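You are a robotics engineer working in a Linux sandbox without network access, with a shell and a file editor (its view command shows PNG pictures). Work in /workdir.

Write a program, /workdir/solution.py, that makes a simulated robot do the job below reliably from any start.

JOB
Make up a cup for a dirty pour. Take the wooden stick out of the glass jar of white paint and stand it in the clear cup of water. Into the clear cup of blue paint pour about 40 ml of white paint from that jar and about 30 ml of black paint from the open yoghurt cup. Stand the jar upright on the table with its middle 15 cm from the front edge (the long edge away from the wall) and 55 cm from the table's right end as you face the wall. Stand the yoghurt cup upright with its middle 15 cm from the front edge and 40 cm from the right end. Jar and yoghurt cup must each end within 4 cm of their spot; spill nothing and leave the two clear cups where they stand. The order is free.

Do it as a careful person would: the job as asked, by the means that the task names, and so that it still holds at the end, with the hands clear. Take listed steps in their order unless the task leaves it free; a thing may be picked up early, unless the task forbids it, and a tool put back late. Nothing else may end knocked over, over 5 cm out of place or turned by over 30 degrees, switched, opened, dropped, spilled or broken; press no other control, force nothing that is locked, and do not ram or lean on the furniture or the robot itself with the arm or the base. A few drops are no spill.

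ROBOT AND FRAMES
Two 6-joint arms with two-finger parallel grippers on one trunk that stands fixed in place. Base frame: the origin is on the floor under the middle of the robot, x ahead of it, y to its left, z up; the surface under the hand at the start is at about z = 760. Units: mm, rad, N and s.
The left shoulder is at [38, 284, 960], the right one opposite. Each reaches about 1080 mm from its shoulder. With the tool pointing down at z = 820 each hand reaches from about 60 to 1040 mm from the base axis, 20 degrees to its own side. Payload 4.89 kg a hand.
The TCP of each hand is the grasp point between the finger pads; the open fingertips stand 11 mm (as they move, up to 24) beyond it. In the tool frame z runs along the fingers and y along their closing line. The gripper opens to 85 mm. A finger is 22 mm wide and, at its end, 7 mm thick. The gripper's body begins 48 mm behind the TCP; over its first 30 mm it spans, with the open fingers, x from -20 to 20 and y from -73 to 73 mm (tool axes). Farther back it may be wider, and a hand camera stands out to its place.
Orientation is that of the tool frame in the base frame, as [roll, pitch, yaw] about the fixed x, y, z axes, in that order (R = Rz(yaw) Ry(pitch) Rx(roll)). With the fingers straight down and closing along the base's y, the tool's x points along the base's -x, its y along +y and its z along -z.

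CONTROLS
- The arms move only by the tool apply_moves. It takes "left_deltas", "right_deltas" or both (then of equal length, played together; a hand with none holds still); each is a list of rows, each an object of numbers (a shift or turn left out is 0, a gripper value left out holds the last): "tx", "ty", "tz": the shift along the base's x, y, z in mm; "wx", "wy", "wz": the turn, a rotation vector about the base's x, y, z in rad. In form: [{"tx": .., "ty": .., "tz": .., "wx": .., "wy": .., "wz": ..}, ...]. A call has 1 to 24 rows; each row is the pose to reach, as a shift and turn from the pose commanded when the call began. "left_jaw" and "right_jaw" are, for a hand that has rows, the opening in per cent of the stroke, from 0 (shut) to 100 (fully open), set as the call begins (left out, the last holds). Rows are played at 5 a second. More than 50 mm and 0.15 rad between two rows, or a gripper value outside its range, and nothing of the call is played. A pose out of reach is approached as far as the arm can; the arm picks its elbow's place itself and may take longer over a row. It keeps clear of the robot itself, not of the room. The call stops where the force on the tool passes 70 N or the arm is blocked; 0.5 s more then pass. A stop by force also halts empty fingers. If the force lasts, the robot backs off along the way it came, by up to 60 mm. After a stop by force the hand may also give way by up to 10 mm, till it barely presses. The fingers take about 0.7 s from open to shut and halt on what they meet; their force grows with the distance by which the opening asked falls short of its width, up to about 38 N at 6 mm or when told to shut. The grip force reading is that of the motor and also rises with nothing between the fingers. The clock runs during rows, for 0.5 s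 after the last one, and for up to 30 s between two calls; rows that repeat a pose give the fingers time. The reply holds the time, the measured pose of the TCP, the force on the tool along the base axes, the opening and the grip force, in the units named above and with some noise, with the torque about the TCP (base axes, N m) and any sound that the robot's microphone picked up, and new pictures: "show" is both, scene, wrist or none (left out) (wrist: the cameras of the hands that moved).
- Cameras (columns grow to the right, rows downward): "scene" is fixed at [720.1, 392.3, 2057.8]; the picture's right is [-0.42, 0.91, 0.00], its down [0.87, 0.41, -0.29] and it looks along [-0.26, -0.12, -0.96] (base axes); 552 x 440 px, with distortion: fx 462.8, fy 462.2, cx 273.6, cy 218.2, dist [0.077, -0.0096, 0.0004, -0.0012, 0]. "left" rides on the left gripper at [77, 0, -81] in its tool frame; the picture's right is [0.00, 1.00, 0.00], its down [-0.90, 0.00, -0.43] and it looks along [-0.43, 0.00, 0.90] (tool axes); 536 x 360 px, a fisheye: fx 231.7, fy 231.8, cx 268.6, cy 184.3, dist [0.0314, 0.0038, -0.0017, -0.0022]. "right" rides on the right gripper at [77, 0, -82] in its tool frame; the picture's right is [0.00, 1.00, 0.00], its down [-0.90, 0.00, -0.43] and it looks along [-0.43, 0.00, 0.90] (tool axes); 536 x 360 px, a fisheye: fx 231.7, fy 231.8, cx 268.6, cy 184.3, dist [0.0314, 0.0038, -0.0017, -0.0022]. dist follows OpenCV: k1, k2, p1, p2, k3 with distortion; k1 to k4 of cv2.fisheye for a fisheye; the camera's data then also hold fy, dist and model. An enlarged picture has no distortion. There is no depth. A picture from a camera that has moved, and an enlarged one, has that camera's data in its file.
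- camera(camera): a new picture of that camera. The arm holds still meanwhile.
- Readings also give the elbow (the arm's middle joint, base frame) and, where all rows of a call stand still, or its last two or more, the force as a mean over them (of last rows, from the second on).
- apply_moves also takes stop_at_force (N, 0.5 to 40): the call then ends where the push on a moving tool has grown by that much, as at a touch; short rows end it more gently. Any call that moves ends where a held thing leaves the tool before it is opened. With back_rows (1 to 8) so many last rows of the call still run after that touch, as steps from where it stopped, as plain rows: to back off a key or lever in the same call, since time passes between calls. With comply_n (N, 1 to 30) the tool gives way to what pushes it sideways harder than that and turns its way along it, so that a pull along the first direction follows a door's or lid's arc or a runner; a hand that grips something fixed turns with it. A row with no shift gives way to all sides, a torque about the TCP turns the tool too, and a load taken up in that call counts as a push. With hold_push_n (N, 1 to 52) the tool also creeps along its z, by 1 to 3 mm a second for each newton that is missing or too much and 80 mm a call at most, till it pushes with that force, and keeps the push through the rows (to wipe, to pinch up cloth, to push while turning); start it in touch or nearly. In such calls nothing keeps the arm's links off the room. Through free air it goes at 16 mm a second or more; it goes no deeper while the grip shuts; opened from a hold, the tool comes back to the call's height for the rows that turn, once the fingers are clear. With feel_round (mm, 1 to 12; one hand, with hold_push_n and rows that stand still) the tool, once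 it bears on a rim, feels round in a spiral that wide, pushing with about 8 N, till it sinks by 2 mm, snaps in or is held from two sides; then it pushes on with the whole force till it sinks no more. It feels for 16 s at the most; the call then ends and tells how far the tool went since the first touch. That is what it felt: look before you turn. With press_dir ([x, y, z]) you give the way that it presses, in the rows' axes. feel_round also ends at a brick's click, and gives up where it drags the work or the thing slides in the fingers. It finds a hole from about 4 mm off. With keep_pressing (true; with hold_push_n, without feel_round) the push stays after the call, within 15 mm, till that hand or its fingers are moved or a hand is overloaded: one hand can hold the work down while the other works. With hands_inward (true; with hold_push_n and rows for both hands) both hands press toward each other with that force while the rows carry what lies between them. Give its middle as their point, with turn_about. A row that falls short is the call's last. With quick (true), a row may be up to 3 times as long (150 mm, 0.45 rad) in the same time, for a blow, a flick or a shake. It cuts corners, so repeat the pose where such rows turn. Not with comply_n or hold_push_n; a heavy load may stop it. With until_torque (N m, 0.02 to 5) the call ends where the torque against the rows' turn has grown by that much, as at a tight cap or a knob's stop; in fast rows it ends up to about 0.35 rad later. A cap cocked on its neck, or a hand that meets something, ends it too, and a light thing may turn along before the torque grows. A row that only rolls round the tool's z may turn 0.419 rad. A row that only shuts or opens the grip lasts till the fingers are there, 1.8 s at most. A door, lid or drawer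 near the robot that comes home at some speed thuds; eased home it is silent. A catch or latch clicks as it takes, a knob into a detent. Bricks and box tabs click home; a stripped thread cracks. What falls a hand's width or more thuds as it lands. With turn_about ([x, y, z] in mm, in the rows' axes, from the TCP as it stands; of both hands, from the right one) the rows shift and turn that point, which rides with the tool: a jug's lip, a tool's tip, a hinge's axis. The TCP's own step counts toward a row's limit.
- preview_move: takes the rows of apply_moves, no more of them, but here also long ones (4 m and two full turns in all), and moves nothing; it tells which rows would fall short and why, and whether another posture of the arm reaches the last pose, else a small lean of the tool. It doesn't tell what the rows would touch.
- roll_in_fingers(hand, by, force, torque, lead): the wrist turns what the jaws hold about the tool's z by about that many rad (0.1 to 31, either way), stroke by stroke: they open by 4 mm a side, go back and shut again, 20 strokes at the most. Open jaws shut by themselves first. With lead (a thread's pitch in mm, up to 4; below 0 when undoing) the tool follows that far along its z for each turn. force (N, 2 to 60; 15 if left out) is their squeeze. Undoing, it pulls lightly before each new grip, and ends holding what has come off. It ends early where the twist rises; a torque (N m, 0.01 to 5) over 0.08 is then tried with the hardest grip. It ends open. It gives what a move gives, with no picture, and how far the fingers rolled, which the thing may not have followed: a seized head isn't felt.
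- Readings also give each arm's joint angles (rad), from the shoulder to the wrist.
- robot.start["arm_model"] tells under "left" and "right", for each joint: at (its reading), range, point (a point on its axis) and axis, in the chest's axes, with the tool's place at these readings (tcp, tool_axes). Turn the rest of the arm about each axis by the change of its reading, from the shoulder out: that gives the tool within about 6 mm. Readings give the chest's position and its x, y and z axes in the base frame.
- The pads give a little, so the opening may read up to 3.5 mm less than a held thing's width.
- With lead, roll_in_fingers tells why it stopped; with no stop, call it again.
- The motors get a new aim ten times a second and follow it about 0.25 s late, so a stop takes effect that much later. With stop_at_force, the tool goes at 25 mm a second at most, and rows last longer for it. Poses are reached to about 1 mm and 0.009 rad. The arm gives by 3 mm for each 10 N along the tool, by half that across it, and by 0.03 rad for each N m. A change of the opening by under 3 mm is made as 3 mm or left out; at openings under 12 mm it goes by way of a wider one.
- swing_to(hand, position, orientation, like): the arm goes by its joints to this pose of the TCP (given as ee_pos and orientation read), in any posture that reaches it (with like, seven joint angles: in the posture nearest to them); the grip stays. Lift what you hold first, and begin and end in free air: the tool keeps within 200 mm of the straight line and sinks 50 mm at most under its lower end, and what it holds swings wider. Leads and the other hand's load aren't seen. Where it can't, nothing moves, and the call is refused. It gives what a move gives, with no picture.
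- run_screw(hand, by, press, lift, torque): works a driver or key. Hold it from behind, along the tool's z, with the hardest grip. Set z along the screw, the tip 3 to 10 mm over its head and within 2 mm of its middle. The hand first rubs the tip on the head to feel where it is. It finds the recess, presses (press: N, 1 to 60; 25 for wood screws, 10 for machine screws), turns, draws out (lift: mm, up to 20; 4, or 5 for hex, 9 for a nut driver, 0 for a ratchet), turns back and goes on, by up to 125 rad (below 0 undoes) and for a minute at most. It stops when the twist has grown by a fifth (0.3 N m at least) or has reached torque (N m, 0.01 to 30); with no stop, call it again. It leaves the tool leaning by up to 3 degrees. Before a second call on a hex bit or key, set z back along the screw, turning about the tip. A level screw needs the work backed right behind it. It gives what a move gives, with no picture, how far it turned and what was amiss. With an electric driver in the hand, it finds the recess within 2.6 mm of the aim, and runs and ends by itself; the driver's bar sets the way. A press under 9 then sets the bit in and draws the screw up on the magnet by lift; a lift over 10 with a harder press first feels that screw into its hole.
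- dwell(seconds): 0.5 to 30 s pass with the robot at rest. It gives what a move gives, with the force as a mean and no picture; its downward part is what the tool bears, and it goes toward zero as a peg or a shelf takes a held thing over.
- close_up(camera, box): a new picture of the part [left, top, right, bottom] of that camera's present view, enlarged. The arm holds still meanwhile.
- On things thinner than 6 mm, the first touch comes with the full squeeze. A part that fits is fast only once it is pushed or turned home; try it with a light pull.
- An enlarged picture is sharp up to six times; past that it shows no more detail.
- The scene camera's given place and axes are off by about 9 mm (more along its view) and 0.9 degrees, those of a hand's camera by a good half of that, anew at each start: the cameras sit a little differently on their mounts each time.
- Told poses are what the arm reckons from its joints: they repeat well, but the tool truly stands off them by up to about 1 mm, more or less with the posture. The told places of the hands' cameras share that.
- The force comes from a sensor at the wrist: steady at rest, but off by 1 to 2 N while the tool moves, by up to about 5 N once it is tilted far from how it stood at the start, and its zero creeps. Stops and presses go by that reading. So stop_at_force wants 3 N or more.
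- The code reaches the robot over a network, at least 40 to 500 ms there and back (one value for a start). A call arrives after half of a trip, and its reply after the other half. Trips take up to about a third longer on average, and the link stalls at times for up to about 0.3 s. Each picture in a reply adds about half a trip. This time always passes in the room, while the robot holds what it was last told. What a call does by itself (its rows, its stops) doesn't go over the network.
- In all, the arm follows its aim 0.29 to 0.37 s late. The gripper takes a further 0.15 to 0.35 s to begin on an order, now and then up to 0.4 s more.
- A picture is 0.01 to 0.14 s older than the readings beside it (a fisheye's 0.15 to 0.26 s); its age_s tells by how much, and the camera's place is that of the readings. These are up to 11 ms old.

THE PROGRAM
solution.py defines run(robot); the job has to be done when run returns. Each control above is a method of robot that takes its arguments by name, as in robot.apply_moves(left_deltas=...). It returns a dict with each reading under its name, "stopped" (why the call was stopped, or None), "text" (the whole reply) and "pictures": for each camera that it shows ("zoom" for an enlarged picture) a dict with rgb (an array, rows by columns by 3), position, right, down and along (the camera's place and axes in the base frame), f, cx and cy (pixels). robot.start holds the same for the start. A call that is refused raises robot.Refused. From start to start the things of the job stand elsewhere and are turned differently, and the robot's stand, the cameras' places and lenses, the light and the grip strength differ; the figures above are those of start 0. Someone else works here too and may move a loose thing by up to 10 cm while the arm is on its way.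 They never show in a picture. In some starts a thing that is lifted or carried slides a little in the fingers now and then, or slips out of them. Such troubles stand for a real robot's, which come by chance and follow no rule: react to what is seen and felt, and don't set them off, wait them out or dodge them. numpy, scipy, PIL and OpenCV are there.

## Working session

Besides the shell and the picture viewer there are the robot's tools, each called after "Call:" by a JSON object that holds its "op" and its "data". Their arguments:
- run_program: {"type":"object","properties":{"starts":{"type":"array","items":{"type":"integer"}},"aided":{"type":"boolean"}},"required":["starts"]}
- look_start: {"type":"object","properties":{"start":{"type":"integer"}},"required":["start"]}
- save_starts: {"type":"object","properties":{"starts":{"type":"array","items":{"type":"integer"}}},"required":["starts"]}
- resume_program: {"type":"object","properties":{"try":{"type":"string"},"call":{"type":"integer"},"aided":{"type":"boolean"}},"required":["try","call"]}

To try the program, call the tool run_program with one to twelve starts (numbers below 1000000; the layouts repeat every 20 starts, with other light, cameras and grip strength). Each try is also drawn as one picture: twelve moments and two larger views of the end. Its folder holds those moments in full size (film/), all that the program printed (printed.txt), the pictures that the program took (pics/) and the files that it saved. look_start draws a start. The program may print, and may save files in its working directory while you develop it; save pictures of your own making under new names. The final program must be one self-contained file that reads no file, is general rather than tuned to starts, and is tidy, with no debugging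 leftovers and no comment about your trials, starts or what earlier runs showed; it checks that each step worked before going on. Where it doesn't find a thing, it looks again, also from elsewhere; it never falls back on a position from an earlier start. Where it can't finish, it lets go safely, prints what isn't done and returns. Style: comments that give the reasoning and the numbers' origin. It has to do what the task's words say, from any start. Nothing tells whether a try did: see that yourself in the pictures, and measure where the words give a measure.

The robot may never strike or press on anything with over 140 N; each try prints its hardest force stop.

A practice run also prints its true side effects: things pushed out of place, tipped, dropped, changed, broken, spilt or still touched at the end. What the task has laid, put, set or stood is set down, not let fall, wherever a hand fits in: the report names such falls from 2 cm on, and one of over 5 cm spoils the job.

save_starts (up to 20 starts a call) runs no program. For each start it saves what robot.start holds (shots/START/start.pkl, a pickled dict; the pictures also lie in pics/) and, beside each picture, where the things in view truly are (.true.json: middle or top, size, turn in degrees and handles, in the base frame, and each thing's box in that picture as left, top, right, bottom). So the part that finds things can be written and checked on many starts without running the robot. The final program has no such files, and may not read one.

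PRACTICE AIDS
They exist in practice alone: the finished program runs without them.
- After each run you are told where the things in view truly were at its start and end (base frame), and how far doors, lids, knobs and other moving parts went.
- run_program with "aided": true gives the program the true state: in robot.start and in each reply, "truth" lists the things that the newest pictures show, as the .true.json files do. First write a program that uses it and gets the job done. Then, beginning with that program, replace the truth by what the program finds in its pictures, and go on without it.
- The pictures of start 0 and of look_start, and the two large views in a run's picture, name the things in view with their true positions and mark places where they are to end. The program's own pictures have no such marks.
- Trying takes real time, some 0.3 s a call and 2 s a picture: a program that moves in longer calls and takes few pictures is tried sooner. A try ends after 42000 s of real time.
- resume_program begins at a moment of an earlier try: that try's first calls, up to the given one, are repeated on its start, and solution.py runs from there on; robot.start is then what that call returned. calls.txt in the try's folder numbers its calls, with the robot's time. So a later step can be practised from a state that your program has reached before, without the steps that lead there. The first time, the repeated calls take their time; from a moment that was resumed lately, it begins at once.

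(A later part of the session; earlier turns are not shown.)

```bash
cd /workdir; cat dev/build.sh; wc dev/a_head.py dev/b_move.py; cat dev/b_move.py
```

```text
#!/bin/bash
cd /workdir/dev
if [ "$1" = final ]; then cat a_head.py b_move.py | grep -v '#DBG$' > ../solution.py; else cat a_head.py b_move.py > ../solution.py; fi
python3 -m py_compile ../solution.py && wc ../solution.py
  465  3098 23165 dev/a_head.py
  622  3604 32367 dev/b_move.py
 1087  6702 55532 total


# --------------------------------------------------------------------------------------- hands

class Hand:
    """One arm with its gripper and camera, moved to poses (position, axes) of the base frame."""

    def __init__(self, robot, side):
        self.robot, self.side = robot, side
        self.reading = dict(robot.start)
        self.mount_error = np.zeros(6)
        self.held_width = None  # while it holds a thing: the opening under which that is gone

    def pose(self):
        angles = self.reading[self.side + "_orientation"]
        return (np.array(self.reading[self.side + "_ee_pos"], float),
                Rotation.from_euler("xyz", angles).as_matrix())

    def opening(self):
        return self.reading[self.side + "_opening"]

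    def call(self, control, **arguments):
        reply = getattr(self.robot, control)(**arguments)
        self.reading.update(reply)
        if reply.get("stopped"): dbg('STOP', self.reading["t"], self.pose()[0], reply["stopped"][:90])  #DBG
        gone = "left the tool" in (reply.get("stopped") or "")
        if self.held_width is not None and (gone or self.opening() < self.held_width):
            self.held_width = None
            raise Slipped("it slipped out of the fingers")
        return reply

    def rows(self, poses, start):
        """Poses as the shifts and turns from start that the controls take."""
        rows = [np.r_[position - start[0], Rotation.from_matrix(axes @ start[1].T).as_rotvec()]
                for position, axes in poses]
        names = ("tx", "ty", "tz", "wx", "wy", "wz")
        return {self.side + "_deltas": [dict(zip(names, map(float, row))) for row in rows]}

    def follow(self, poses, start=None, opening=None, touch=None):
        """Play the poses, a row each. With touch (N) it stops at that force and says if it did."""
        options = {} if touch is None else {"stop_at_force": touch}
        if opening is not None:
            options[self.side + "_jaw"] = 100 * opening / STROKE
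        start = start or self.pose()
        for first in range(0, len(poses), 24):
            part = poses[first:first + 24]
            stopped = self.call("apply_moves", **self.rows(part, start), **options)["stopped"]
            if stopped and touch is None:
                raise Trouble(f"the {self.side} arm was stopped: {stopped}")
            if stopped:
                return True
            start = part[-1]
        return False

    def move(self, position, axes=None, step=45, turn=0.14, **options):
        """Go straight to a pose, by step mm and turn rad a row at most, and settle for a row."""
        here, now = self.pose()
        spin = Rotation.from_matrix((now if axes is None else axes) @ now.T).as_rotvec()
        count = int(max(np.linalg.norm(position - here) / step, np.linalg.norm(spin) / turn)) + 1
        poses = [(here + share * (position - here), Rotation.from_rotvec(share * spin).as_matrix() @ now)
                 for share in np.r_[np.arange(1, count + 1) / count, 1]]
        return self.follow(poses, **options)

    def rise(self, height, **options):
        """Go straight up, if the TCP is less than this high over the table."""
        here = self.pose()[0]
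        if here[2] < TABLE + height - 5:
            self.move(above(here, height), **options)

    def reaches(self, poses):
        """Whether the arm can go through these poses from where it is."""
        reply = self.robot.preview_move(**self.rows(poses, self.pose()))
        if "every row is in reach" not in reply["text"]: dbg('PREVIEW', reply["text"][:200])  #DBG
        return "every row is in reach" in reply["text"]

    def set_fingers(self, opening):
        """Seven still rows outlast the gripper's delay (0.75 s at most) and its stroke (0.7 s)."""
        self.follow([self.pose()] * 7, opening=opening)

    def grip(self, opening, least, most):
        """Squeeze toward opening; True if the fingers halt on something of the right width."""
        self.set_fingers(opening)
        dbg('grip', self.opening(), self.reading[self.side + "_grip_force"])  #DBG
        if least <= self.opening() <= most:
            self.held_width = min(least, opening + 2)
        return self.held_width is not None

    def let_go(self, opening=STROKE):
        self.held_width = None
        self.set_fingers(opening)

    def back_off(self, distance):
        """Draw back along the fingers."""
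        here, axes = self.pose()
        self.move(here - distance * axes[:, 2], step=15)

    def look(self, box=None):
        """A new view from the hand's camera; with box, an enlarged one of that part."""
        if box is None:
            picture = self.call("camera", camera=self.side)["pictures"][self.side]
        else:
            picture = self.call("close_up", camera=self.side, box=box)["pictures"]["zoom"]
        return View(picture, self.mount_error)

    def look_down(self, place, height, heading=70):
        """A view from straight over a place. The heading keeps the wrist's last joint in range."""
        self.move(*camera_pose(above(place, 0), height, heading, 90 - CAMERA_LEAN))
        return self.look()


def clearance(position, axes, things):
    """The least gap between the open gripper and things, taken as upright cylinders."""
    fingers = lattice((-11, 11), (-50, 50), (11, -10, -30))
    links = lattice((-20, 20), np.linspace(-73, 73, 9), (-48, -78))
    wrist = lattice((-45, 0), (-45, 0, 45), (-90, -120))
    points = position + np.vstack([fingers, links, wrist]) @ axes.T
    gaps = [np.maximum(np.linalg.norm(points[:, :2] - thing.place, axis=1) - thing.radius,
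                       points[:, 2] - TABLE - thing.height).min()
            for thing in things if thing.place is not None]
    return min(gaps, default=np.inf)


# ----------------------------------------------------------------------------------------- job

class Vessel(Thing):
    """A thing to pour from, with the way that it is gripped and poured."""

    def __init__(self, *thing, amount, spot, mouth, outline, lead, ml_per_degree, grip, widths, square):
        super().__init__(*thing)
        self.amount, self.spot = amount, spot      # ml; (from the front edge, from the right end)
        self.mouth = mouth                         # radius of the mouth's sharpest edge
        self.outline = outline                     # (depth under the mouth, radius), from the lip
        self.lead = lead                           # how far past the cup's middle the lip belongs
        self.ml_per_degree = ml_per_degree         # what more tilt gives once the paint runs
        self.grip_height, self.grip_depth = grip   # the TCP: so far past the axis at that height
        self.widths = widths                       # opening to ask; least and most when held
        self.square = square                       # whether it is held by the flats of a flange
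        self.to_pour, self.poured = True, 0.0
        self.pitch = self.in_hand = None           # tool pitch that has it upright; the mouth's middle
        self.first_hold = None                     # these two as they were when it was gripped

    def grip_pose(self, place, heading, pitch):
        axes = tool(heading, pitch)
        return above(place, self.grip_height) + self.grip_depth * axes[:, 2], axes

    def upright_pose(self, place, lift, heading):
        """The tool pose that holds it upright with its foot this high over a place."""
        axes = tool(heading, self.pitch)
        return above(place, lift + self.height) - axes @ self.in_hand, axes

    def pouring_pose(self, cup, heading, tilt):
        """The tool pose that holds it tilted with its lip over the cup, as low as the rim allows."""
        forward, axis, spout = (direction(heading, rise) for rise in (0, 90 - tilt, -tilt))
        lip = self.outline[0, 1] * spout
        underside = self.outline[:, 1:] * spout - self.outline[:, :1] * axis - lip
        over_cup = underside @ forward + self.lead > -CUP_RIM - 5
        gap = np.interp(tilt, (30, 70), (24, 12))  # room for a turn of 10 degrees in the fingers
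        mouth = above(cup, CUP_HEIGHT + gap - underside[over_cup, 2].min()) + self.lead * forward - lip
        axes = tool(heading, self.pitch + tilt)
        return mouth - axes @ self.in_hand, axes


class Job:
    PARK = np.array([380.0, 560.0, 1120.0])  # the left hand, out of the right one's way
    # Stands for the survey, from the table's corner; the first four cover the middle of its reach.
    STANDS = ((290, 270), (520, 330), (480, 560), (210, 670),
              (230, 480), (250, 80), (520, 110), (640, 500), (420, 760), (200, 820))
    # Pairs of close views, from a thing's place. They keep it off the fingers, give the stick
    # its depth, and the second pair sees round the ceiling lamps' glare on a liquid.
    CLOSE_VIEWS = (((-65, -40), (35, -40)), ((-30, -90), (-10, 10)))
    READY_TILT = 30                          # neither vessel runs at 30 unless three quarters full

    def __init__(self, robot):
        self.hand, self.watcher = Hand(robot, "right"), Hand(robot, "left")
        self.corner = self.table_heading = None
        self.blue = Thing("cup of blue paint", blue_score, 33, 0.35, CUP_RIM, CUP_HEIGHT)
        self.water = Thing("cup of water", water_score, 45, 0.25, CUP_RIM, CUP_HEIGHT)
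        # The white paint clings to the jar's neck and falls 13 behind the lip, hence the lead.
        self.jar = Vessel(
            "jar", jar_score, 84, 0.42, 32.5, 84, amount=40, spot=(150, 550), mouth=27,
            outline=np.array([(0, 24)] + [(d, 28 if d < 17 else 32.5) for d in range(85)]),
            lead=7, ml_per_degree=3.3, grip=(52, -1), widths=(50, 60, 68), square=False)
        # The yoghurt cup is thin and gives: 58 asks for a squeeze of only 10 to 17 N. It is taken
        # deep in the fingers, so that its flange may slide by 25 and still be held.
        self.yoghurt = Vessel(
            "yoghurt cup", yoghurt_score, 56, 0.5, 39, 56, amount=30, spot=(150, 400), mouth=26.8,
            outline=np.array([(d, 33 if d < 3 else 28) for d in range(57)]),
            lead=9, ml_per_degree=2.0, grip=(54, 5), widths=(58, 59.3, 67), square=True)
        self.things = (self.blue, self.water, self.jar, self.yoghurt)

    def on_table(self, from_front, from_right):
        turn = self.table_heading
        return (self.corner + from_front * direction(turn) + from_right * direction(turn + 90))[:2]

    # -------------------------------------------------------------------------------- looking

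    def get_ready(self):
        """Calibrate both hand cameras over the table's front strip, find its corner, look round."""
        for hand, side in ((self.watcher, 1), (self.hand, -1)):
            for x, y in ((420, 330), (480, 260), (380, 400), (520, 420)):
                picture = hand.look_down((x, side * y), 400, heading=180).picture
                hand.mount_error, edges_seen = mount_error(picture, *hand.pose(), hand.opening())
                dbg('mount', hand.mount_error[:3], edges_seen)  #DBG
                table = hand is self.watcher or table_corner(View(picture, hand.mount_error))
                if edges_seen > 0.7 and table:  # a fit to one finger alone gives 0.6
                    break
            else:
                raise Trouble("the table's edges or the fingers could not be made out")
        self.corner, self.table_heading = table
        self.watcher.move(self.PARK, tool(180, 90))
        dbg('corner', table)  #DBG
        self.survey(self.things)

    def survey(self, things):
        """Note the likeliest place of each thing, from more stands while one is missing."""
        best = dict.fromkeys(things, 0.0)
        for count, stand in enumerate(self.STANDS, 1):
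            view = self.hand.look_down(self.on_table(*stand), 370)
            for thing in things:
                place, score = thing.locate([view], view.position, 300)
                if score > max(best[thing], thing.least_score):
                    thing.place, best[thing] = place, score
            if count >= 4 and all(best[thing] > thing.least_score + 0.1 for thing in things):
                break
        dbg('survey', [(t.name, t.place, round(float(s), 2)) for t, s in best.items()])  #DBG

    def look_closely(self, thing, offsets):
        """Two close views of a thing, renewing its place; None if it isn't within 130 of it."""
        for _ in range(3):
            views = [self.hand.look_down(thing.place + offset, 290) for offset in offsets]
            place, score = thing.locate(views, thing.place, 130)
            dbg('close', thing.name, place, round(score, 2))  #DBG
            if score < thing.least_score:
                return None
            shift, thing.place = apart(place, thing.place), place
            if shift < 25:
                return views
        return None

    def find(self, thing):
        """Close views of a thing where it stands now, searching the table anew if need be."""
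        self.hand.rise(180)
        for searched in (False, True):
            if searched:
                thing.place = None
                self.survey([thing])
            for offsets in self.CLOSE_VIEWS if thing.place is not None else ():
                views = self.look_closely(thing, offsets)
                if views:
                    return views
        raise Trouble(f"the {thing.name} was not found")

    def still_there(self, thing):
        """Whether a new view shows the thing at its place: someone may have moved it."""
        place, score = thing.locate([self.hand.look()], thing.place, 130)
        dbg('still', thing.name, place - thing.place, round(score, 2))  #DBG
        return score > 0.8 * thing.least_score and apart(place, thing.place) < 6

    def find_from_here(self, thing, offsets):
        """Renew a cup's place with the hand full, shifting it level while the cup doesn't show."""
        here = self.hand.pose()[0]
        for x, y in offsets:
            if x or y:
                self.hand.move(here + (x, y, 0), step=20)
            place, score = thing.locate([self.hand.look()], thing.place, 130)
            dbg('here', thing.name, place - thing.place, round(score, 2))  #DBG
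            if score > thing.least_score:
                shift, thing.place = apart(place, thing.place), place
                return shift
        raise Trouble(f"the {thing.name} was not found")

    # ---------------------------------------------------------------------------------- stick

    def find_stick(self, vessel, rim_radius):
        """The top end and direction of the stick if it stands in this vessel, else None."""
        stick = fit_stick(self.find(vessel), above(vessel.place, vessel.height), rim_radius)
< truncated lines 285-341 >
... np.degrees(np.arctan2(along[1], along[0]))
            axes = frame(direction((lean + 60) % 180 + 30), -along)  # across it, in the wrist's range
            try:
                if not self.draw_stick(top, along, axes):
                    continue
                self.dip_stick()
            except Trouble as trouble:
                print(f"Stick: {trouble}.")
                if self.hand.held_width is not None:
                    self.return_stick(top, along, axes)
            self.hand.let_go()
            if self.find_stick(self.water, CUP_RIM - 2.5):
                return
        raise Trouble("the stick could not be brought over")

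    # -------------------------------------------------------------------------------- vessels

    def best_approach(self, vessel, place, choices):
        """The first (heading, pitch) that the arm reaches with 8 of room, else the roomiest."""
        others = [thing for thing in self.things if thing is not vessel]

        def room(choice):
            return min(8, clearance(*vessel.grip_pose(place, *choice), others))

        for choice in sorted(choices, key=room, reverse=True):
            position, axes = vessel.grip_pose(place, *choice)
            if self.hand.reaches([(position - 100 * axes[:, 2], axes), (position, axes)]):
                dbg('approach', choice, clearance(position, axes, others))  #DBG
                return choice
        raise Trouble(f"the {vessel.name} or its spot is out of reach")

    def take(self, vessel, views):
        """Grip a vessel from behind and lift it. False if it wasn't where it had been seen.

        The fingers slant down by 50 degrees: the wrist then stays over all that stands about, the
        camera looks into the mouth, and tilting the hand further forward pours.
        """
        headings = (50, 65, 35, 80, 95, 110)
        if vessel.square:
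            flats = [flange_heading(view, above(vessel.place, vessel.height)) for view in views]
            flat = np.degrees(np.angle(np.exp(4j * np.radians(flats)).sum())) / 4
            flat = (flat - 25) % 90 + 25
            dbg('flats', flats, flat)  #DBG
            headings = flat + np.array([-2, 5, -10, 15, -20, 25, -30])  # a skew cup turns in the grip
        choices = [(heading, pitch) for heading in headings for pitch in (49, 42)]
        heading, vessel.pitch = self.best_approach(vessel, vessel.place, choices)
        position, axes = vessel.grip_pose(vessel.place, heading, vessel.pitch)
        before = position - 100 * axes[:, 2]
        self.hand.move(before + 70 * UP, axes, opening=STROKE)
        self.hand.move(before)
        if not self.still_there(vessel):
            return False
        self.hand.move(position, axes, step=15)
        mouth = above(vessel.place, vessel.height)
        shift, sure = fit_mouth(self.hand.look(), mouth, np.eye(3), vessel.mouth)
        dbg('at', shift, round(sure, 2))  #DBG
        if sure < LEAST_MOUTH or np.linalg.norm(shift[:2]) > 7 or not self.hand.grip(*vessel.widths):
            self.hand.let_go()
            self.hand.back_off(100)
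            return False
        vessel.in_hand = axes.T @ (mouth + shift * (1, 1, 0) - position)
        vessel.first_hold = vessel.pitch, vessel.in_hand
        self.hand.move(position + OVERHEAD * UP - 15 * direction(heading), step=10)
        return True

    def check_hold(self, vessel, heading):
        """Measure where the mouth is in the hand, since the vessel may have slid.

        Where the jar's mouth has come toward the hand, the jar has shifted or has swung about the
        pads; the picture doesn't tell which. Pitching the tool by half that swing leaves it within
        some 5 degrees of upright either way.
        """
        view = self.hand.look()
        position, axes = self.hand.pose()
        tilted = axes @ tool(heading, vessel.pitch).T
        shift, sure = fit_mouth(view, position + axes @ vessel.in_hand, tilted, vessel.mouth)
        if sure > LEAST_MOUTH:
            vessel.in_hand = vessel.in_hand + axes.T @ tilted @ shift
        pitch, in_hand = vessel.first_hold
        forward = (tool(0, pitch) @ (vessel.in_hand - in_hand))[0]
        rise = (tool(0, pitch) @ (vessel.in_hand - in_hand))[2]  #DBG
        if not vessel.square:
            swing = np.degrees(np.arctan2(-forward, vessel.height - vessel.grip_height))
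            vessel.pitch = pitch + np.clip(swing / 2, 0, 10)
        dbg('hold', shift, round(sure, 2), self.hand.opening(), 'total', round(forward, 1), round(rise, 1), 'pitch', round(vessel.pitch, 1))  #DBG

    def carry(self, vessel, place, heading):
        self.hand.move(*vessel.upright_pose(place, OVERHEAD, heading), step=20, turn=0.06)

    def tip(self, vessel, heading, old, new, rate):
        """Change the tilt over the blue cup, by rate degrees a row at most."""
        count = int(abs(new - old) / rate) + 1
        poses = [vessel.pouring_pose(self.blue.place, heading, tilt)
                 for tilt in np.linspace(old, new, count + 1)]
        self.hand.follow(poses[1:], start=poses[0])

    def bring_over_cup(self, vessel, heading):
        """Hold the vessel ready over the blue cup, which is looked for again on the way there."""
        back, side = -direction(heading)[:2], direction(heading + 90)[:2]
        for _ in range(4):
            self.carry(vessel, self.blue.place + 110 * back, heading)
            self.check_hold(vessel, heading)
            self.find_from_here(self.blue, (0 * back, 70 * back, 70 * side, -70 * side))
            self.carry(vessel, self.blue.place + 20 * back, heading)
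            self.hand.move(*vessel.pouring_pose(self.blue.place, heading, 0), step=10)
            self.tip(vessel, heading, 0, self.READY_TILT, 3)
            self.check_hold(vessel, heading)
            place, score = self.blue.locate([self.hand.look()], self.blue.place, 130)
            dbg('ready', place - self.blue.place, round(score, 2))  #DBG
            if score > 0.8 * self.blue.least_score and apart(place, self.blue.place) < 8:
                self.blue.place = place
                self.hand.move(*vessel.pouring_pose(place, heading, self.READY_TILT), step=5)
                return
            self.straighten(vessel, heading)
        raise Trouble("the cup of blue paint would not stay in view")

    def straighten(self, vessel, heading):
        """From the ready tilt, come up and stand the vessel upright in the hand."""
        self.carry(vessel, self.hand.pose()[0], heading)

    def post_watcher(self):
        """Aim the left camera at the blue cup from the side; returns the box to enlarge.

        From 370 away and 26 degrees up it sees under the vessel, and the hand is over the stick.
        """
        target = above(self.blue.place, 45)
        position, axes = camera_pose(target, 370, 122, 180 - 26 - CAMERA_LEAN)
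        self.watcher.move(position + 130 * UP, axes)
        self.watcher.move(position, axes)
        column, row = self.watcher.look().pixels(target)
        return [int(column) - 45, int(row) - 45, int(column) + 45, int(row) + 45]  # sixfold

    def park_watcher(self):
        self.watcher.rise(300)
        self.watcher.move(self.PARK, tool(180, 90))

    def meter(self, vessel, heading, most_tilt, box):
        """Tilt on in small steps, reading the level after each, until the amount is in the cup.

        The paint is thick and lags: after a step it runs on for some 2.5 s. So a step asks for only
        0.6 of what will be missing then, and the vessel is tipped back 0.7 s of flow early.
        """
        untouched = not (self.jar.poured or self.yoghurt.poured)
        gauge = Gauge(self.watcher.look(box), self.blue.place, untouched)
        before = cup_volume(gauge.level) - vessel.poured

        def read():
            if not any(gauge.update(self.watcher.look(box)) for _ in range(2)):
                dbg('  unreadable', np.round(gauge.last, 2))  #DBG
                return False
            self.blue.circle_height = gauge.level
            vessel.poured = cup_volume(gauge.level) - before
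            return True

        tilt = self.READY_TILT
        for _ in range(3):  # a pour that falls short is topped up
            if not read():
                raise Trouble("the level in the blue cup could not be read")
            if vessel.poured > 0.85 * vessel.amount or tilt >= most_tilt:
                return
            tilt, flow = max(self.READY_TILT, tilt - 2), 0.0
            self.tip(vessel, heading, self.READY_TILT, tilt, 2)
            try:
                while tilt < most_tilt and vessel.poured + 0.7 * flow < vessel.amount:
                    had, then = vessel.poured, self.hand.reading["t"]
                    missing = vessel.amount + 2 - had - 2.5 * flow  # 2 over, so as not to creep up
                    step = np.clip(0.6 * missing / vessel.ml_per_degree, 0, 1.5)
                    self.tip(vessel, heading, tilt, tilt + step, 3)
                    tilt += step
                    if not read():
                        break
                    flow = max(0.0, (vessel.poured - had) / (self.hand.reading["t"] - then))
                    if vessel.poured > 0.5: dbg(f'  t {self.hand.reading["t"]:.1f} tilt {tilt:.1f} ml {vessel.poured:.1f} flow {flow:.1f} op {self.hand.opening()}', np.round(gauge.last, 1))  #DBG
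            finally:
                if self.hand.held_width is not None:
                    self.tip(vessel, heading, tilt, self.READY_TILT, 7)
            self.hand.call("dwell", seconds=2)
        read()

    def pouring_heading(self, vessel):
        """The heading along which the arm can tilt the vessel furthest over the cup, and how far."""
        for most_tilt in (110, 100, 90, 80):
            for heading in (65, 55, 75, 45, 85):
                if self.hand.reaches([vessel.pouring_pose(self.blue.place, heading, tilt)
                                      for tilt in range(0, most_tilt + 1, 10)]):
                    dbg('pour', heading, most_tilt)  #DBG
                    return heading, most_tilt
        raise Trouble("the cup of blue paint is out of reach")

    def pour(self, vessel):
        heading, most_tilt = self.pouring_heading(vessel)
        self.bring_over_cup(vessel, heading)
        try:
            box = self.post_watcher()
            if not self.still_there(self.blue):
                raise Trouble("the cup of blue paint was moved")
            self.meter(vessel, heading, most_tilt, box)
            dbg('  settled', round(self.blue.circle_height, 1), round(vessel.poured, 1))  #DBG
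            vessel.to_pour = False
        finally:
            self.park_watcher()
            if self.hand.held_width is not None:
                self.straighten(vessel, heading)

    def free_place(self, vessel):
        """The vessel's spot, or up to 20 beside it where a neighbour leaves under 20 of room."""
        shifts = lattice(range(-20, 21, 2), range(-20, 21, 2))
        shifts = shifts[np.linalg.norm(shifts, axis=1) <= 20]
        places = self.on_table(*vessel.spot) + shifts
        gaps = [np.linalg.norm(places - thing.place, axis=1) - thing.radius - vessel.radius
                for thing in self.things if thing is not vessel and thing.place is not None]
        room = np.min(gaps, axis=0, initial=20)
        return places[np.argmax(room - 0.1 * np.linalg.norm(shifts, axis=1))]

    def set_down(self, vessel, place):
        """Lower the vessel until it bears on the table, and only then let go."""
        choices = [(heading, vessel.pitch) for heading in (70, 55, 85, 40, 100, 115)]
        heading, _ = self.best_approach(vessel, place, choices)
        self.carry(vessel, place, heading)
        self.check_hold(vessel, heading)
        self.hand.move(*vessel.upright_pose(place, 15, heading), step=15)
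        touched = self.hand.move(*vessel.upright_pose(place, -15, heading), step=2, touch=4)
        dbg('touch', touched, self.hand.pose()[0] - vessel.upright_pose(place, 0, heading)[0])  #DBG
        self.hand.let_go()
        vessel.place = place
        self.hand.back_off(100)

    def use(self, vessel):
        """Pour from a vessel and stand it on its spot, taking it anew while either is left to do."""
        for _ in range(6):
            views = self.find(vessel)
            if not vessel.to_pour and apart(vessel.place, self.on_table(*vessel.spot)) < 28:
                return
            try:
                if not self.take(vessel, views):
                    continue
                try:
                    if vessel.to_pour:
                        self.pour(vessel)
                finally:
                    if self.hand.held_width is not None:
                        self.set_down(vessel, self.free_place(vessel))
            except Trouble as trouble:
                print(f"The {vessel.name}: {trouble}.")
                if isinstance(trouble, Slipped):
                    vessel.place = self.hand.pose()[0][:2]
                self.clear_hand()
                self.find(self.blue)
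        raise Trouble("it failed time and again")

    def clear_hand(self):
        """After a mishap: lower what is still held till it bears, let go and draw away."""
        if self.hand.held_width is not None:
            self.hand.held_width = None
            self.hand.move(above(self.hand.pose()[0], 20), step=5, touch=4)
        self.hand.let_go()
        self.hand.back_off(100)

    def attempt(self, task, step, *arguments):
        """Do a step of the job; where it can't be done, say so and free the hand. True if done."""
        try:
            step(*arguments)
            return True
        except (Trouble, self.hand.robot.Refused) as trouble:
            print(f"Not done: {task} ({trouble}).")
        with suppress(Trouble, self.hand.robot.Refused):
            self.clear_hand()
        return False


def run(robot):
    np.set_printoptions(precision=1, suppress=True, linewidth=160)  #DBG
    job = Job(robot)
    if not job.attempt("the whole job", job.get_ready):
        return
    if job.attempt("standing the stick in the water", job.stand_stick):
        vessels = [job.jar, job.yoghurt]
    else:
        print("Not done: pouring from the jar and moving it, since the stick may be in it.")
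        vessels = [job.yoghurt]
    vessels = [vessel for vessel in vessels
               if job.attempt(f"pouring from the {vessel.name} and placing it", job.use, vessel)]
    for vessel in vessels[:-1]:  # it may have been moved since
        job.attempt(f"placing the {vessel.name}", job.use, vessel)
    job.attempt("raising the hand", job.hand.rise, 250)
    for vessel in vessels:
        off = apart(vessel.place, job.on_table(*vessel.spot))
        verdict = "Done" if abs(vessel.poured / vessel.amount - 1) < 0.25 else "Not done as asked"
        print(f"{verdict}: {vessel.poured:.0f} ml of {vessel.amount} poured from the {vessel.name}, "
              f"which stands {off:.0f} mm from its spot.")
```

```bash
cd /workdir; sed -n 1,420p dev/a_head.py
```

```text
"""Make up a cup for a dirty pour.

The right hand does the work: it stands the stick in the water, then takes the jar and the yoghurt
cup in turn, pours from each and stands it on its spot. The left hand only lends its camera: it
watches the level in the blue cup from the side, and the rise of that level gives the millilitres.

Lengths are in mm and angles in degrees. A heading counts from the base's x toward its y, a pitch
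from level downward. The sizes of the things were measured in enlarged pictures.
"""
from contextlib import suppress

import cv2
import numpy as np
from scipy import ndimage
from scipy.optimize import least_squares
from scipy.spatial.transform import Rotation

def dbg(*a): f = open('dbg.txt', 'a'); print(*a, file=f); f.close()  #DBG
UP = np.array([0.0, 0.0, 1.0])
TABLE = 760.0
SHOULDER, REACH = np.array([38.0, -284.0, 960.0]), 1120.0  # of the right arm, with 40 to spare
STROKE = 85.0
CAMERA_AT = np.array([77.0, 0.0, -81.5])  # a hand's camera in the tool frame
CAMERA_LEAN = 25.6                        # it looks this much past the fingers' direction
STICK_LENGTH = 140.0
CUP_HEIGHT, CUP_RIM = 81.0, 37.5          # both clear cups; outer radius at the rim
CUP_FOOT, CUP_FLARE = 24.3, 0.133         # their inner radius at the table, and its gain per mm
LEAST_MOUTH = 0.33                        # a mouth's outline scores 0.43 to 0.77, by the light
OVERHEAD = 130.0                          # clears all that stands about; the stick is tallest, 124


class Trouble(Exception):
    """A step could not be done."""


class Slipped(Trouble):
    """What the hand held has left it."""


# ------------------------------------------------------------------------------------ geometry

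def direction(heading, rise=0.0):
    """Unit vectors from headings and elevations (scalars or arrays)."""
    h, e = np.radians(heading), np.radians(rise)
    parts = np.broadcast_arrays(np.cos(h) * np.cos(e), np.sin(h) * np.cos(e), np.sin(e))
    return np.stack(parts, -1)


def above(place, height):
    """The point that lies this high over a place on the table."""
    return np.array([place[0], place[1], TABLE + height])


def frame(x, z):
    return np.column_stack([x, np.cross(z, x), z])


def tool(heading, pitch):
    """Fingers along heading and pitch, closing level; the camera is on top for a pitch under 90."""
    return frame(direction(heading, 90 - pitch), direction(heading, -pitch))


def camera_pose(target, distance, heading, pitch):
    """The tool pose that has the camera look at target from this distance."""
    axes = tool(heading, pitch)
    along = direction(heading, -pitch - CAMERA_LEAN)
    return target - distance * along - axes @ CAMERA_AT, axes


def apart(a, b):
    return float(np.linalg.norm(np.subtract(a[:2], b[:2])))


def lattice(*ranges):
    """All combinations of the ranges' values, one to a row."""
    return np.stack(np.meshgrid(*ranges, indexing="ij"), -1).reshape(-1, len(ranges)).astype(float)


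def climb(score, guesses, spread):
    """Maximise score by scattering, ever more narrowly, round the best guesses."""
    rng = np.random.default_rng(0)
    for shrink in (1, 1, 0.7, 0.5, 0.35, 0.25, 0.15):
        best = guesses[np.argsort(-score(guesses))[:50]]
        scatter = rng.normal(size=(1500, len(spread))) * shrink * np.array(spread)
        guesses = np.vstack([best, np.repeat(best, 30, axis=0) + scatter])
    scores = score(guesses)
    return guesses[np.argsort(-scores)[:25]].mean(0), scores.max()


# ------------------------------------------------------------------------------------ pictures

class View:
    """A picture and its camera, corrected by the mount's error (3 shifts, 3 turns; camera axes)."""

    def __init__(self, picture, mount_error):
        self.picture = picture
        told = np.column_stack([picture["right"], picture["down"], picture["along"]])
        self.position = picture["position"] + told @ mount_error[:3]
        self.axes = told @ Rotation.from_rotvec(mount_error[3:]).as_matrix()

    def colours(self):
        """The picture scaled so that the white table, most of its brighter part, is (1, 1, 1)."""
        rgb = self.picture["rgb"].astype(np.float32)
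        brightness = rgb.sum(2)
        low, high = np.percentile(brightness, (60, 90))
        return rgb / np.median(rgb[(brightness >= low) & (brightness <= high)], axis=0)

    def bearings(self, points):
        """The angle (rad) of points from the optical axis, and their direction in the picture."""
        local = (points - self.position) @ self.axes
        off = np.linalg.norm(local[..., :2], axis=-1, keepdims=True) + 1e-9
        return np.arctan2(off, local[..., 2:]), local[..., :2] / off

    def pixels(self, points):
        p = self.picture
        angle, way = self.bearings(points)
        if p.get("model") == "fisheye":
            radius = angle * np.polyval([*p["dist"][::-1], 1], angle ** 2)
        else:
            radius = np.tan(angle)
        return way * radius * [p["f"], p.get("fy", p["f"])] + [p["cx"], p["cy"]]

    def sample(self, image, points):
        """The values of a one-channel image where these points of the room appear."""
        uv = self.pixels(points)
        return ndimage.map_coordinates(image, [uv[..., 1], uv[..., 0]], order=1)

    def sees(self, points):
        """Which points lie in the picture, within the lens's circle and clear of the open hand."""
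        angle, way = self.bearings(points)
        right, down = np.moveaxis(angle * way, -1, 0)
        uv = self.pixels(points)
        inside = ((uv > 1) & (uv < np.array(self.picture["rgb"].shape[1::-1]) - 2)).all(-1)
        hand = (down > 0.55) | ((down > 0.12) & (np.abs(right) > 0.29))
        return inside & (angle[..., 0] < 1.08) & ~hand


def mount_error(picture, position, axes, opening):
    """How the camera sits off its told place, from the outline of the open fingers.

    The black fingers are rigid with the camera, so their edges against the table are a target of
    known shape. This takes the error on the table from some 7 mm down to 1 or 2.
    """
    tip, half_width, thickness, gap = 10.6, 10.6, 7.0, opening / 2
    edges = ([((half_width - 1.2, gap + y, tip), (0, 1, 0)) for y in np.linspace(2, 5, 4)]
             + [((x, gap, tip), (1, 0, 0)) for x in np.linspace(-6, 7, 8)]
             + [((-half_width, gap, tip - z), (0, 0, 1)) for z in np.linspace(6, 32, 12)]
             + [((half_width, gap + thickness, tip - z), (0, 0, 1)) for z in (4, 5.5, 7)])
    edges = np.array([(point, along, (0, gap + 3, -5)) for point, along in edges])
    edges = np.vstack([edges, edges * [1, -1, 1]]) @ axes.T
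    points, along, cores = position + edges[:, 0], edges[:, 1], position + edges[:, 2]
    grey = picture["rgb"].astype(np.float32).mean(2)

    def brightness(uv):
        return ndimage.map_coordinates(grey, [uv[..., 1], uv[..., 0]], order=1)

    def outline(error):
        view = View(picture, error)
        uv = view.pixels(points)
        normal = (view.pixels(points + along) - uv)[:, ::-1] * [1, -1]
        normal /= np.linalg.norm(normal, axis=1, keepdims=True)
        outward = np.sign(((uv - view.pixels(cores)) * normal).sum(1, keepdims=True))
        return uv, normal * outward

    # First slide the whole outline over the picture, at several distances of the camera.
    shifts = lattice(range(-32, 33), range(-32, 33))[:, None]
    matches = []
    for depth in range(-24, 25, 2):
        uv, normal = outline(np.array([0, 0, depth, 0, 0, 0]))
        outer, inner = brightness(uv + shifts + 1.5 * normal), brightness(uv + shifts - 1.5 * normal)
        contrast = np.clip((outer - inner) / (outer + inner + 20), -0.3, 0.3).mean(1)
        matches.append((contrast.max(), uv + shifts[contrast.argmax()], normal))
    _, uv, normal = max(matches, key=lambda match: match[0])

    # Then find each edge to a fraction of a pixel and fit, held by the mount's stated scatter.
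    error, scatter = np.zeros(6), np.array([3, 3, 6, 0.005, 0.005, 0.005])
    across = np.arange(-3, 3.01, 0.25)
    for _ in range(3):
        profile = brightness(uv[:, None] + across[:, None] * normal[:, None])
        rise = profile[:, 4:] - profile[:, :-4]
        rise = np.clip(rise - 0.4 * rise.max(1, keepdims=True), 0, None)
        seen = uv + normal * ((rise @ across[2:-2]) / (rise.sum(1) + 1e-6))[:, None]
        clear = profile[:, -4] - profile[:, 3] > 40

        def misfit(trial):
            gaps = ((View(picture, trial).pixels(points) - seen) * normal).sum(1)
            return np.r_[gaps[clear], trial / scatter]

        error = least_squares(misfit, error, loss="soft_l1", f_scale=0.5, x_scale=scatter).x
        uv, normal = outline(error)
    return error, clear.mean()


def table_corner(view):
    """The table's front right corner and the heading toward the wall, or None.

    Both edges are straight steps from the floor to the white top, strongest in the blue channel.
    """
    shade = np.log(view.colours()[..., 2] + 0.05)
    foot = above(view.position, 0)

    def edge(headings, offsets, stretch):
        heading, offset, run = np.meshgrid(headings, offsets, stretch, indexing="ij")
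        inward = direction(heading)
        line = foot + offset[..., None] * inward + run[..., None] * direction(heading + 90)
        seen = view.sees(line - 5 * inward) & view.sees(line + 5 * inward)
        top, floor = view.sample(shade, line + 5 * inward), view.sample(shade, line - 5 * inward)
        step = np.clip((top - floor) / 0.5, -1, 1) * (top > -0.5) * seen
        score = step.sum(2) / np.maximum(seen.sum(2), len(stretch) / 2)
        score = ndimage.uniform_filter1d(score, 5, axis=1)
        i, j = np.unravel_index(score.argmax(), score.shape)
        return headings[i], offsets[j], score[i, j]

    turn, front, sure = edge(np.arange(-20, 20.1, 0.5), np.arange(-300, 200, 2.0),
                             np.arange(-100, 400, 10.0))
    _, end, sure_too = edge([turn + 90], np.arange(-500, 100, 2.0), -front - np.arange(10, 250, 10.0))
    dbg('corner', sure, sure_too)  #DBG
    if min(sure, sure_too) < 0.4:
        return None
    return foot + front * direction(turn) + end * direction(turn + 90), turn


class Plan:
    """A picture laid out on a level plane, where a round thing of that height is a true circle."""

    def __init__(self, view, middle, reach, step):
        self.step, self.border = step, int(45 / step)  # the border holds the widest ring
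        self.size = 2 * int(reach / step) + 1
        span = step * (np.arange(self.size + 2 * self.border) - self.size // 2 - self.border)
        points = middle + lattice(span, span, [0]).reshape(len(span), len(span), 3)
        uv = view.pixels(points).astype(np.float32)
        rgb = cv2.remap(view.colours(), uv[..., 0], uv[..., 1], cv2.INTER_LINEAR)
        rgb[~view.sees(points)] = np.nan
        self.red, self.green, self.blue = np.moveaxis(rgb, -1, 0)
        self.shade = np.log(rgb.mean(2) + 0.05)
        self.places = points[self.border:-self.border, self.border:-self.border]

    def ring(self, image, radius, count=32):
        """For every place, the image's values at count points of a circle round it."""
        shifts = self.border + direction(np.arange(count) * 360 / count) * radius / self.step
        flags = cv2.INTER_LINEAR | cv2.WARP_INVERSE_MAP
        return np.array([cv2.warpAffine(image, np.float32([[1, 0, y], [0, 1, x]]),
                                        (self.size, self.size), flags=flags) for x, y, _ in shifts])


def agreement(evidence):
    """The mean round a ring, each point counting 1 at most and a hidden one nothing."""
    return np.nan_to_num(np.clip(evidence, -1, 1)).mean(0)


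def jar_score(plan):
    """The rim, 24 to 27 in radius, with white within. It is some 10 % brighter than its two sides
    together, though the bare table on one side may be just as bright."""
    rim, inner, outer = (plan.ring(plan.shade, radius) for radius in (25.5, 22.8, 28.2))
    ridge = np.minimum(rim - (inner + outer) / 2, rim - np.maximum(inner, outer) + 0.06)
    white = np.log(np.minimum(plan.red, plan.blue) + 0.05)
    filled = np.clip(1 + agreement(plan.ring(white, 12, 8) / 0.3 + 1), 0, 1)
    return agreement(ridge / 0.08) * filled


def yoghurt_score(plan):
    """A black opening, 26.5 in radius, in a flange that is six times as bright."""
    step = plan.ring(plan.shade, 29) - plan.ring(plan.shade, 24.5)
    return agreement(step / 1.8) * np.clip(agreement(-plan.ring(plan.shade, 15, 8)), 0, 1)


def blue_score(plan):
    """A disc of strong blue, as wide as the cup is at that level, on the bright table. Its middle
    may be white or black by then."""
    radius = CUP_FOOT + CUP_FLARE * (plan.places[0, 0, 2] - TABLE)
    blueness = (plan.blue - plan.red) / (plan.blue + plan.red + 0.1)
    step = (plan.ring(blueness, radius - 2.7) - plan.ring(blueness, radius + 4.8)) / 0.5
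    bright = np.clip(plan.ring(plan.shade, radius + 9) + 0.9, 0, None) / 0.4
    return agreement(np.minimum(step, bright))


def water_score(plan):
    """A disc, 30 in radius, that is a fifth darker than the table and faintly blue-green."""
    tint = ((plan.green + plan.blue) / 2 - plan.red) / (plan.green + plan.red + 0.1)
    tint = np.clip(tint, 0, None) * (tint < 0.1) * (plan.green > 0.35)
    tinted = (plan.ring(tint, 28) - plan.ring(tint, 32.5)) / 0.04
    darker = (plan.ring(plan.shade, 32.5) - plan.ring(plan.shade, 28)) / 0.2
    filled = np.clip(agreement(plan.ring(tint, 15, 8) / 0.02), 0, 1)
    return agreement(np.minimum(tinted, darker)) * filled


class Thing:
    """A round thing on the table. It is known by a circle at some height, which score rates."""

    def __init__(self, name, score, circle_height, least_score, radius, height):
        self.name, self.score, self.circle_height = name, score, circle_height
        self.least_score, self.radius, self.height = least_score, radius, height
        self.place = None

    def locate(self, views, near, reach):
        """The likeliest place within reach of near and its mean score over the views."""
        for half, step in ((reach, 1.5), (4, 0.4)):
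            plans = [Plan(view, above(near, self.circle_height), half, step) for view in views]
            score = np.mean([self.score(plan) for plan in plans], axis=0)
            score *= np.linalg.norm(plans[0].places - SHOULDER, axis=-1) < REACH
            near = plans[0].places[np.unravel_index(score.argmax(), score.shape)]
        weight = np.clip(score - 0.9 * score.max(), 1e-9, None)
        return np.tensordot(weight, plans[0].places, 2)[:2] / weight.sum(), score.max()


def fit_outline(view, outline, band, guesses, spread):
    """The guess whose outline (points, outward directions) lies best on edges, and its score."""
    shade = np.log(cv2.GaussianBlur(view.colours(), (0, 0), 1.0).mean(2) + 0.1)

    def score(guess):
        points, out = outline(guess)
        change = view.sample(shade, points + band * out) - view.sample(shade, points - band * out)
        return np.sqrt(np.minimum(np.abs(change), 0.6)).mean(1)  # weak edges count too

    return climb(score, guesses, spread)


def flange_heading(view, middle):
    """The heading, 0 to 90, that a flat of the yoghurt cup's flange faces.

    The flange is a rounded square, 64 across the flats and 79 across the corners. Only the corners
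    are fitted, since the flats run close by the far stronger edge of the opening.
    """
    angle = lattice(range(0, 360, 90), range(18, 73, 6)).sum(1)
    radius = 32 / np.linalg.norm(direction(angle), ord=5, axis=1, keepdims=True)

    def outline(guess):
        out = direction(guess[:, :1] + angle)
        return middle + guess[:, None, 1:] @ np.eye(2, 3) + radius * out, out

    guesses = lattice(range(0, 90, 2), range(-2, 3), range(-2, 3))
    return fit_outline(view, outline, 1.2, guesses, (1, 0.3, 0.3))[0][0] % 90


def fit_mouth(view, middle, axes, radius):
    """How far a mouth between the fingers is off middle, along the vessel's axes, and the score."""
    out = direction(np.arange(0, 360, 10)) @ axes.T

    def outline(shift):
        return (middle + shift @ axes.T)[:, None] + radius * out, out

    guesses = lattice(range(-12, 13), range(-12, 13), range(-20, 7, 2))
    return fit_outline(view, outline, 0.7, guesses, (0.6, 0.6, 1.5))


def fit_stick(views, rim_middle, rim_radius):
    """The top end and the upward direction of a stick that leans in a vessel, or None.

    Its bare end is a brown bar, 8 wide, that stands some 47 out. Two views give its depth; a true
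    match scores about 1, the tray's brown blotches or a red string 0.6 at most.
    """
    def woodiness(view):
        red, green, blue = np.moveaxis(cv2.GaussianBlur(view.colours(), (0, 0), 1.0) + 0.03, -1, 0)
        warm, not_red = np.log(red / blue) / 0.2, (0.75 - np.log(red / green)) / 0.2
        return np.clip([warm, not_red, (0.95 - blue) / 0.25], 0, 1).prod(0)

    maps = [woodiness(view) for view in views]

    def ends(guess):
        """A guess is where the stick passes the rim (x, y), its heading, rise and free length."""
        along = direction(guess[..., 2], guess[..., 3])
        return rim_middle + guess[..., :2] @ np.eye(2, 3) + guess[..., 4:] * along, along

    def score(guess):
        top, along = ends(guess)
        spine = top[:, None] - np.arange(2, 40, 5)[:, None] * along[:, None]
        total = 0
        for view, wood in zip(views, maps):
            side = np.cross(along, top - view.position)[:, None]
            side /= np.linalg.norm(side, axis=-1, keepdims=True)
            bands = [view.sample(wood, spine + k * side) for k in (-6, -2.5, 0, 2.5, 6)]
            bar = np.minimum(bands[1], bands[3]) + bands[2] - bands[0] - bands[4]
            end = view.sample(wood, top - 1.5 * along) - view.sample(wood, top + 1.5 * along)
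            total = total + bar.mean(1) / 2 + 0.3 * end
        return total / len(views)

    rest, skew, rise, length = lattice(range(0, 360, 5), range(-20, 21, 10), range(48, 80, 5),
                                       range(36, 62, 5)).T
    guesses = np.column_stack([(rim_radius - 2) * direction(rest)[:, :2], rest + skew, rise, length])
    best, sure = climb(score, guesses, (1.5, 1.5, 4, 3, 3))
    dbg('stick', best.round(1), round(sure, 2))  #DBG
    return ends(best) if sure > 0.65 else None


def cup_volume(level):
    """Millilitres in a clear cup, a cut cone, that is filled to this height over the table."""
    return np.pi * ((CUP_FOOT + CUP_FLARE * level) ** 3 - CUP_FOOT ** 3) / (3000 * CUP_FLARE)


class Gauge:
    """Follows the level in the blue cup through enlarged views from one place at its side.

    There are two signs of it: the line where the paint meets the cup's far wall, and the bubbles
    that gather on it once something runs in. The line can stand still while paint trickles in; the
    bubbles rise at once, so they carry the reading on from where the line last moved.
    """

    def __init__(self, view, place, untouched):
        sight = place - view.position[:2]
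        self.heading = np.degrees(np.arctan2(sight[1], sight[0]))
        # The line comes out level only if the cup's middle is right to 1 across the line of sight.
        middles = above(place, 0) + np.arange(-10, 10.1, 0.5)[:, None] * direction(self.heading + 90)
        lines = [self.wall_line(view, middle, np.arange(12, 72, 0.1)) for middle in middles]
        best = int(np.argmax([share for _, share in lines]))
        self.middle, (self.line, share) = middles[best], lines[best]
        dbg('gauge', self.middle[:2] - place, round(self.line, 1), round(share, 2))  #DBG
        if share < 0.35:
            raise Trouble("the level in the blue cup could not be read")
        grid = lattice(np.arange(-24, 24, 0.5), np.arange(-24, 24, 0.5), [0])
        self.surface = self.middle + grid[np.linalg.norm(grid, axis=1) < 24]
        # Untouched paint has no bubbles, and it climbs the wall by 1.4 till something runs in.
        self.view_at_line = None if untouched else view
        self.level = self.line - 1.4 * untouched

    @staticmethod
    def redness(view):
        """Both blue and black paint are dark in the red channel; the table and bubbles are not."""
        return np.log(view.colours()[..., 0] + 0.05)

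    def wall_line(self, view, middle, levels):
```

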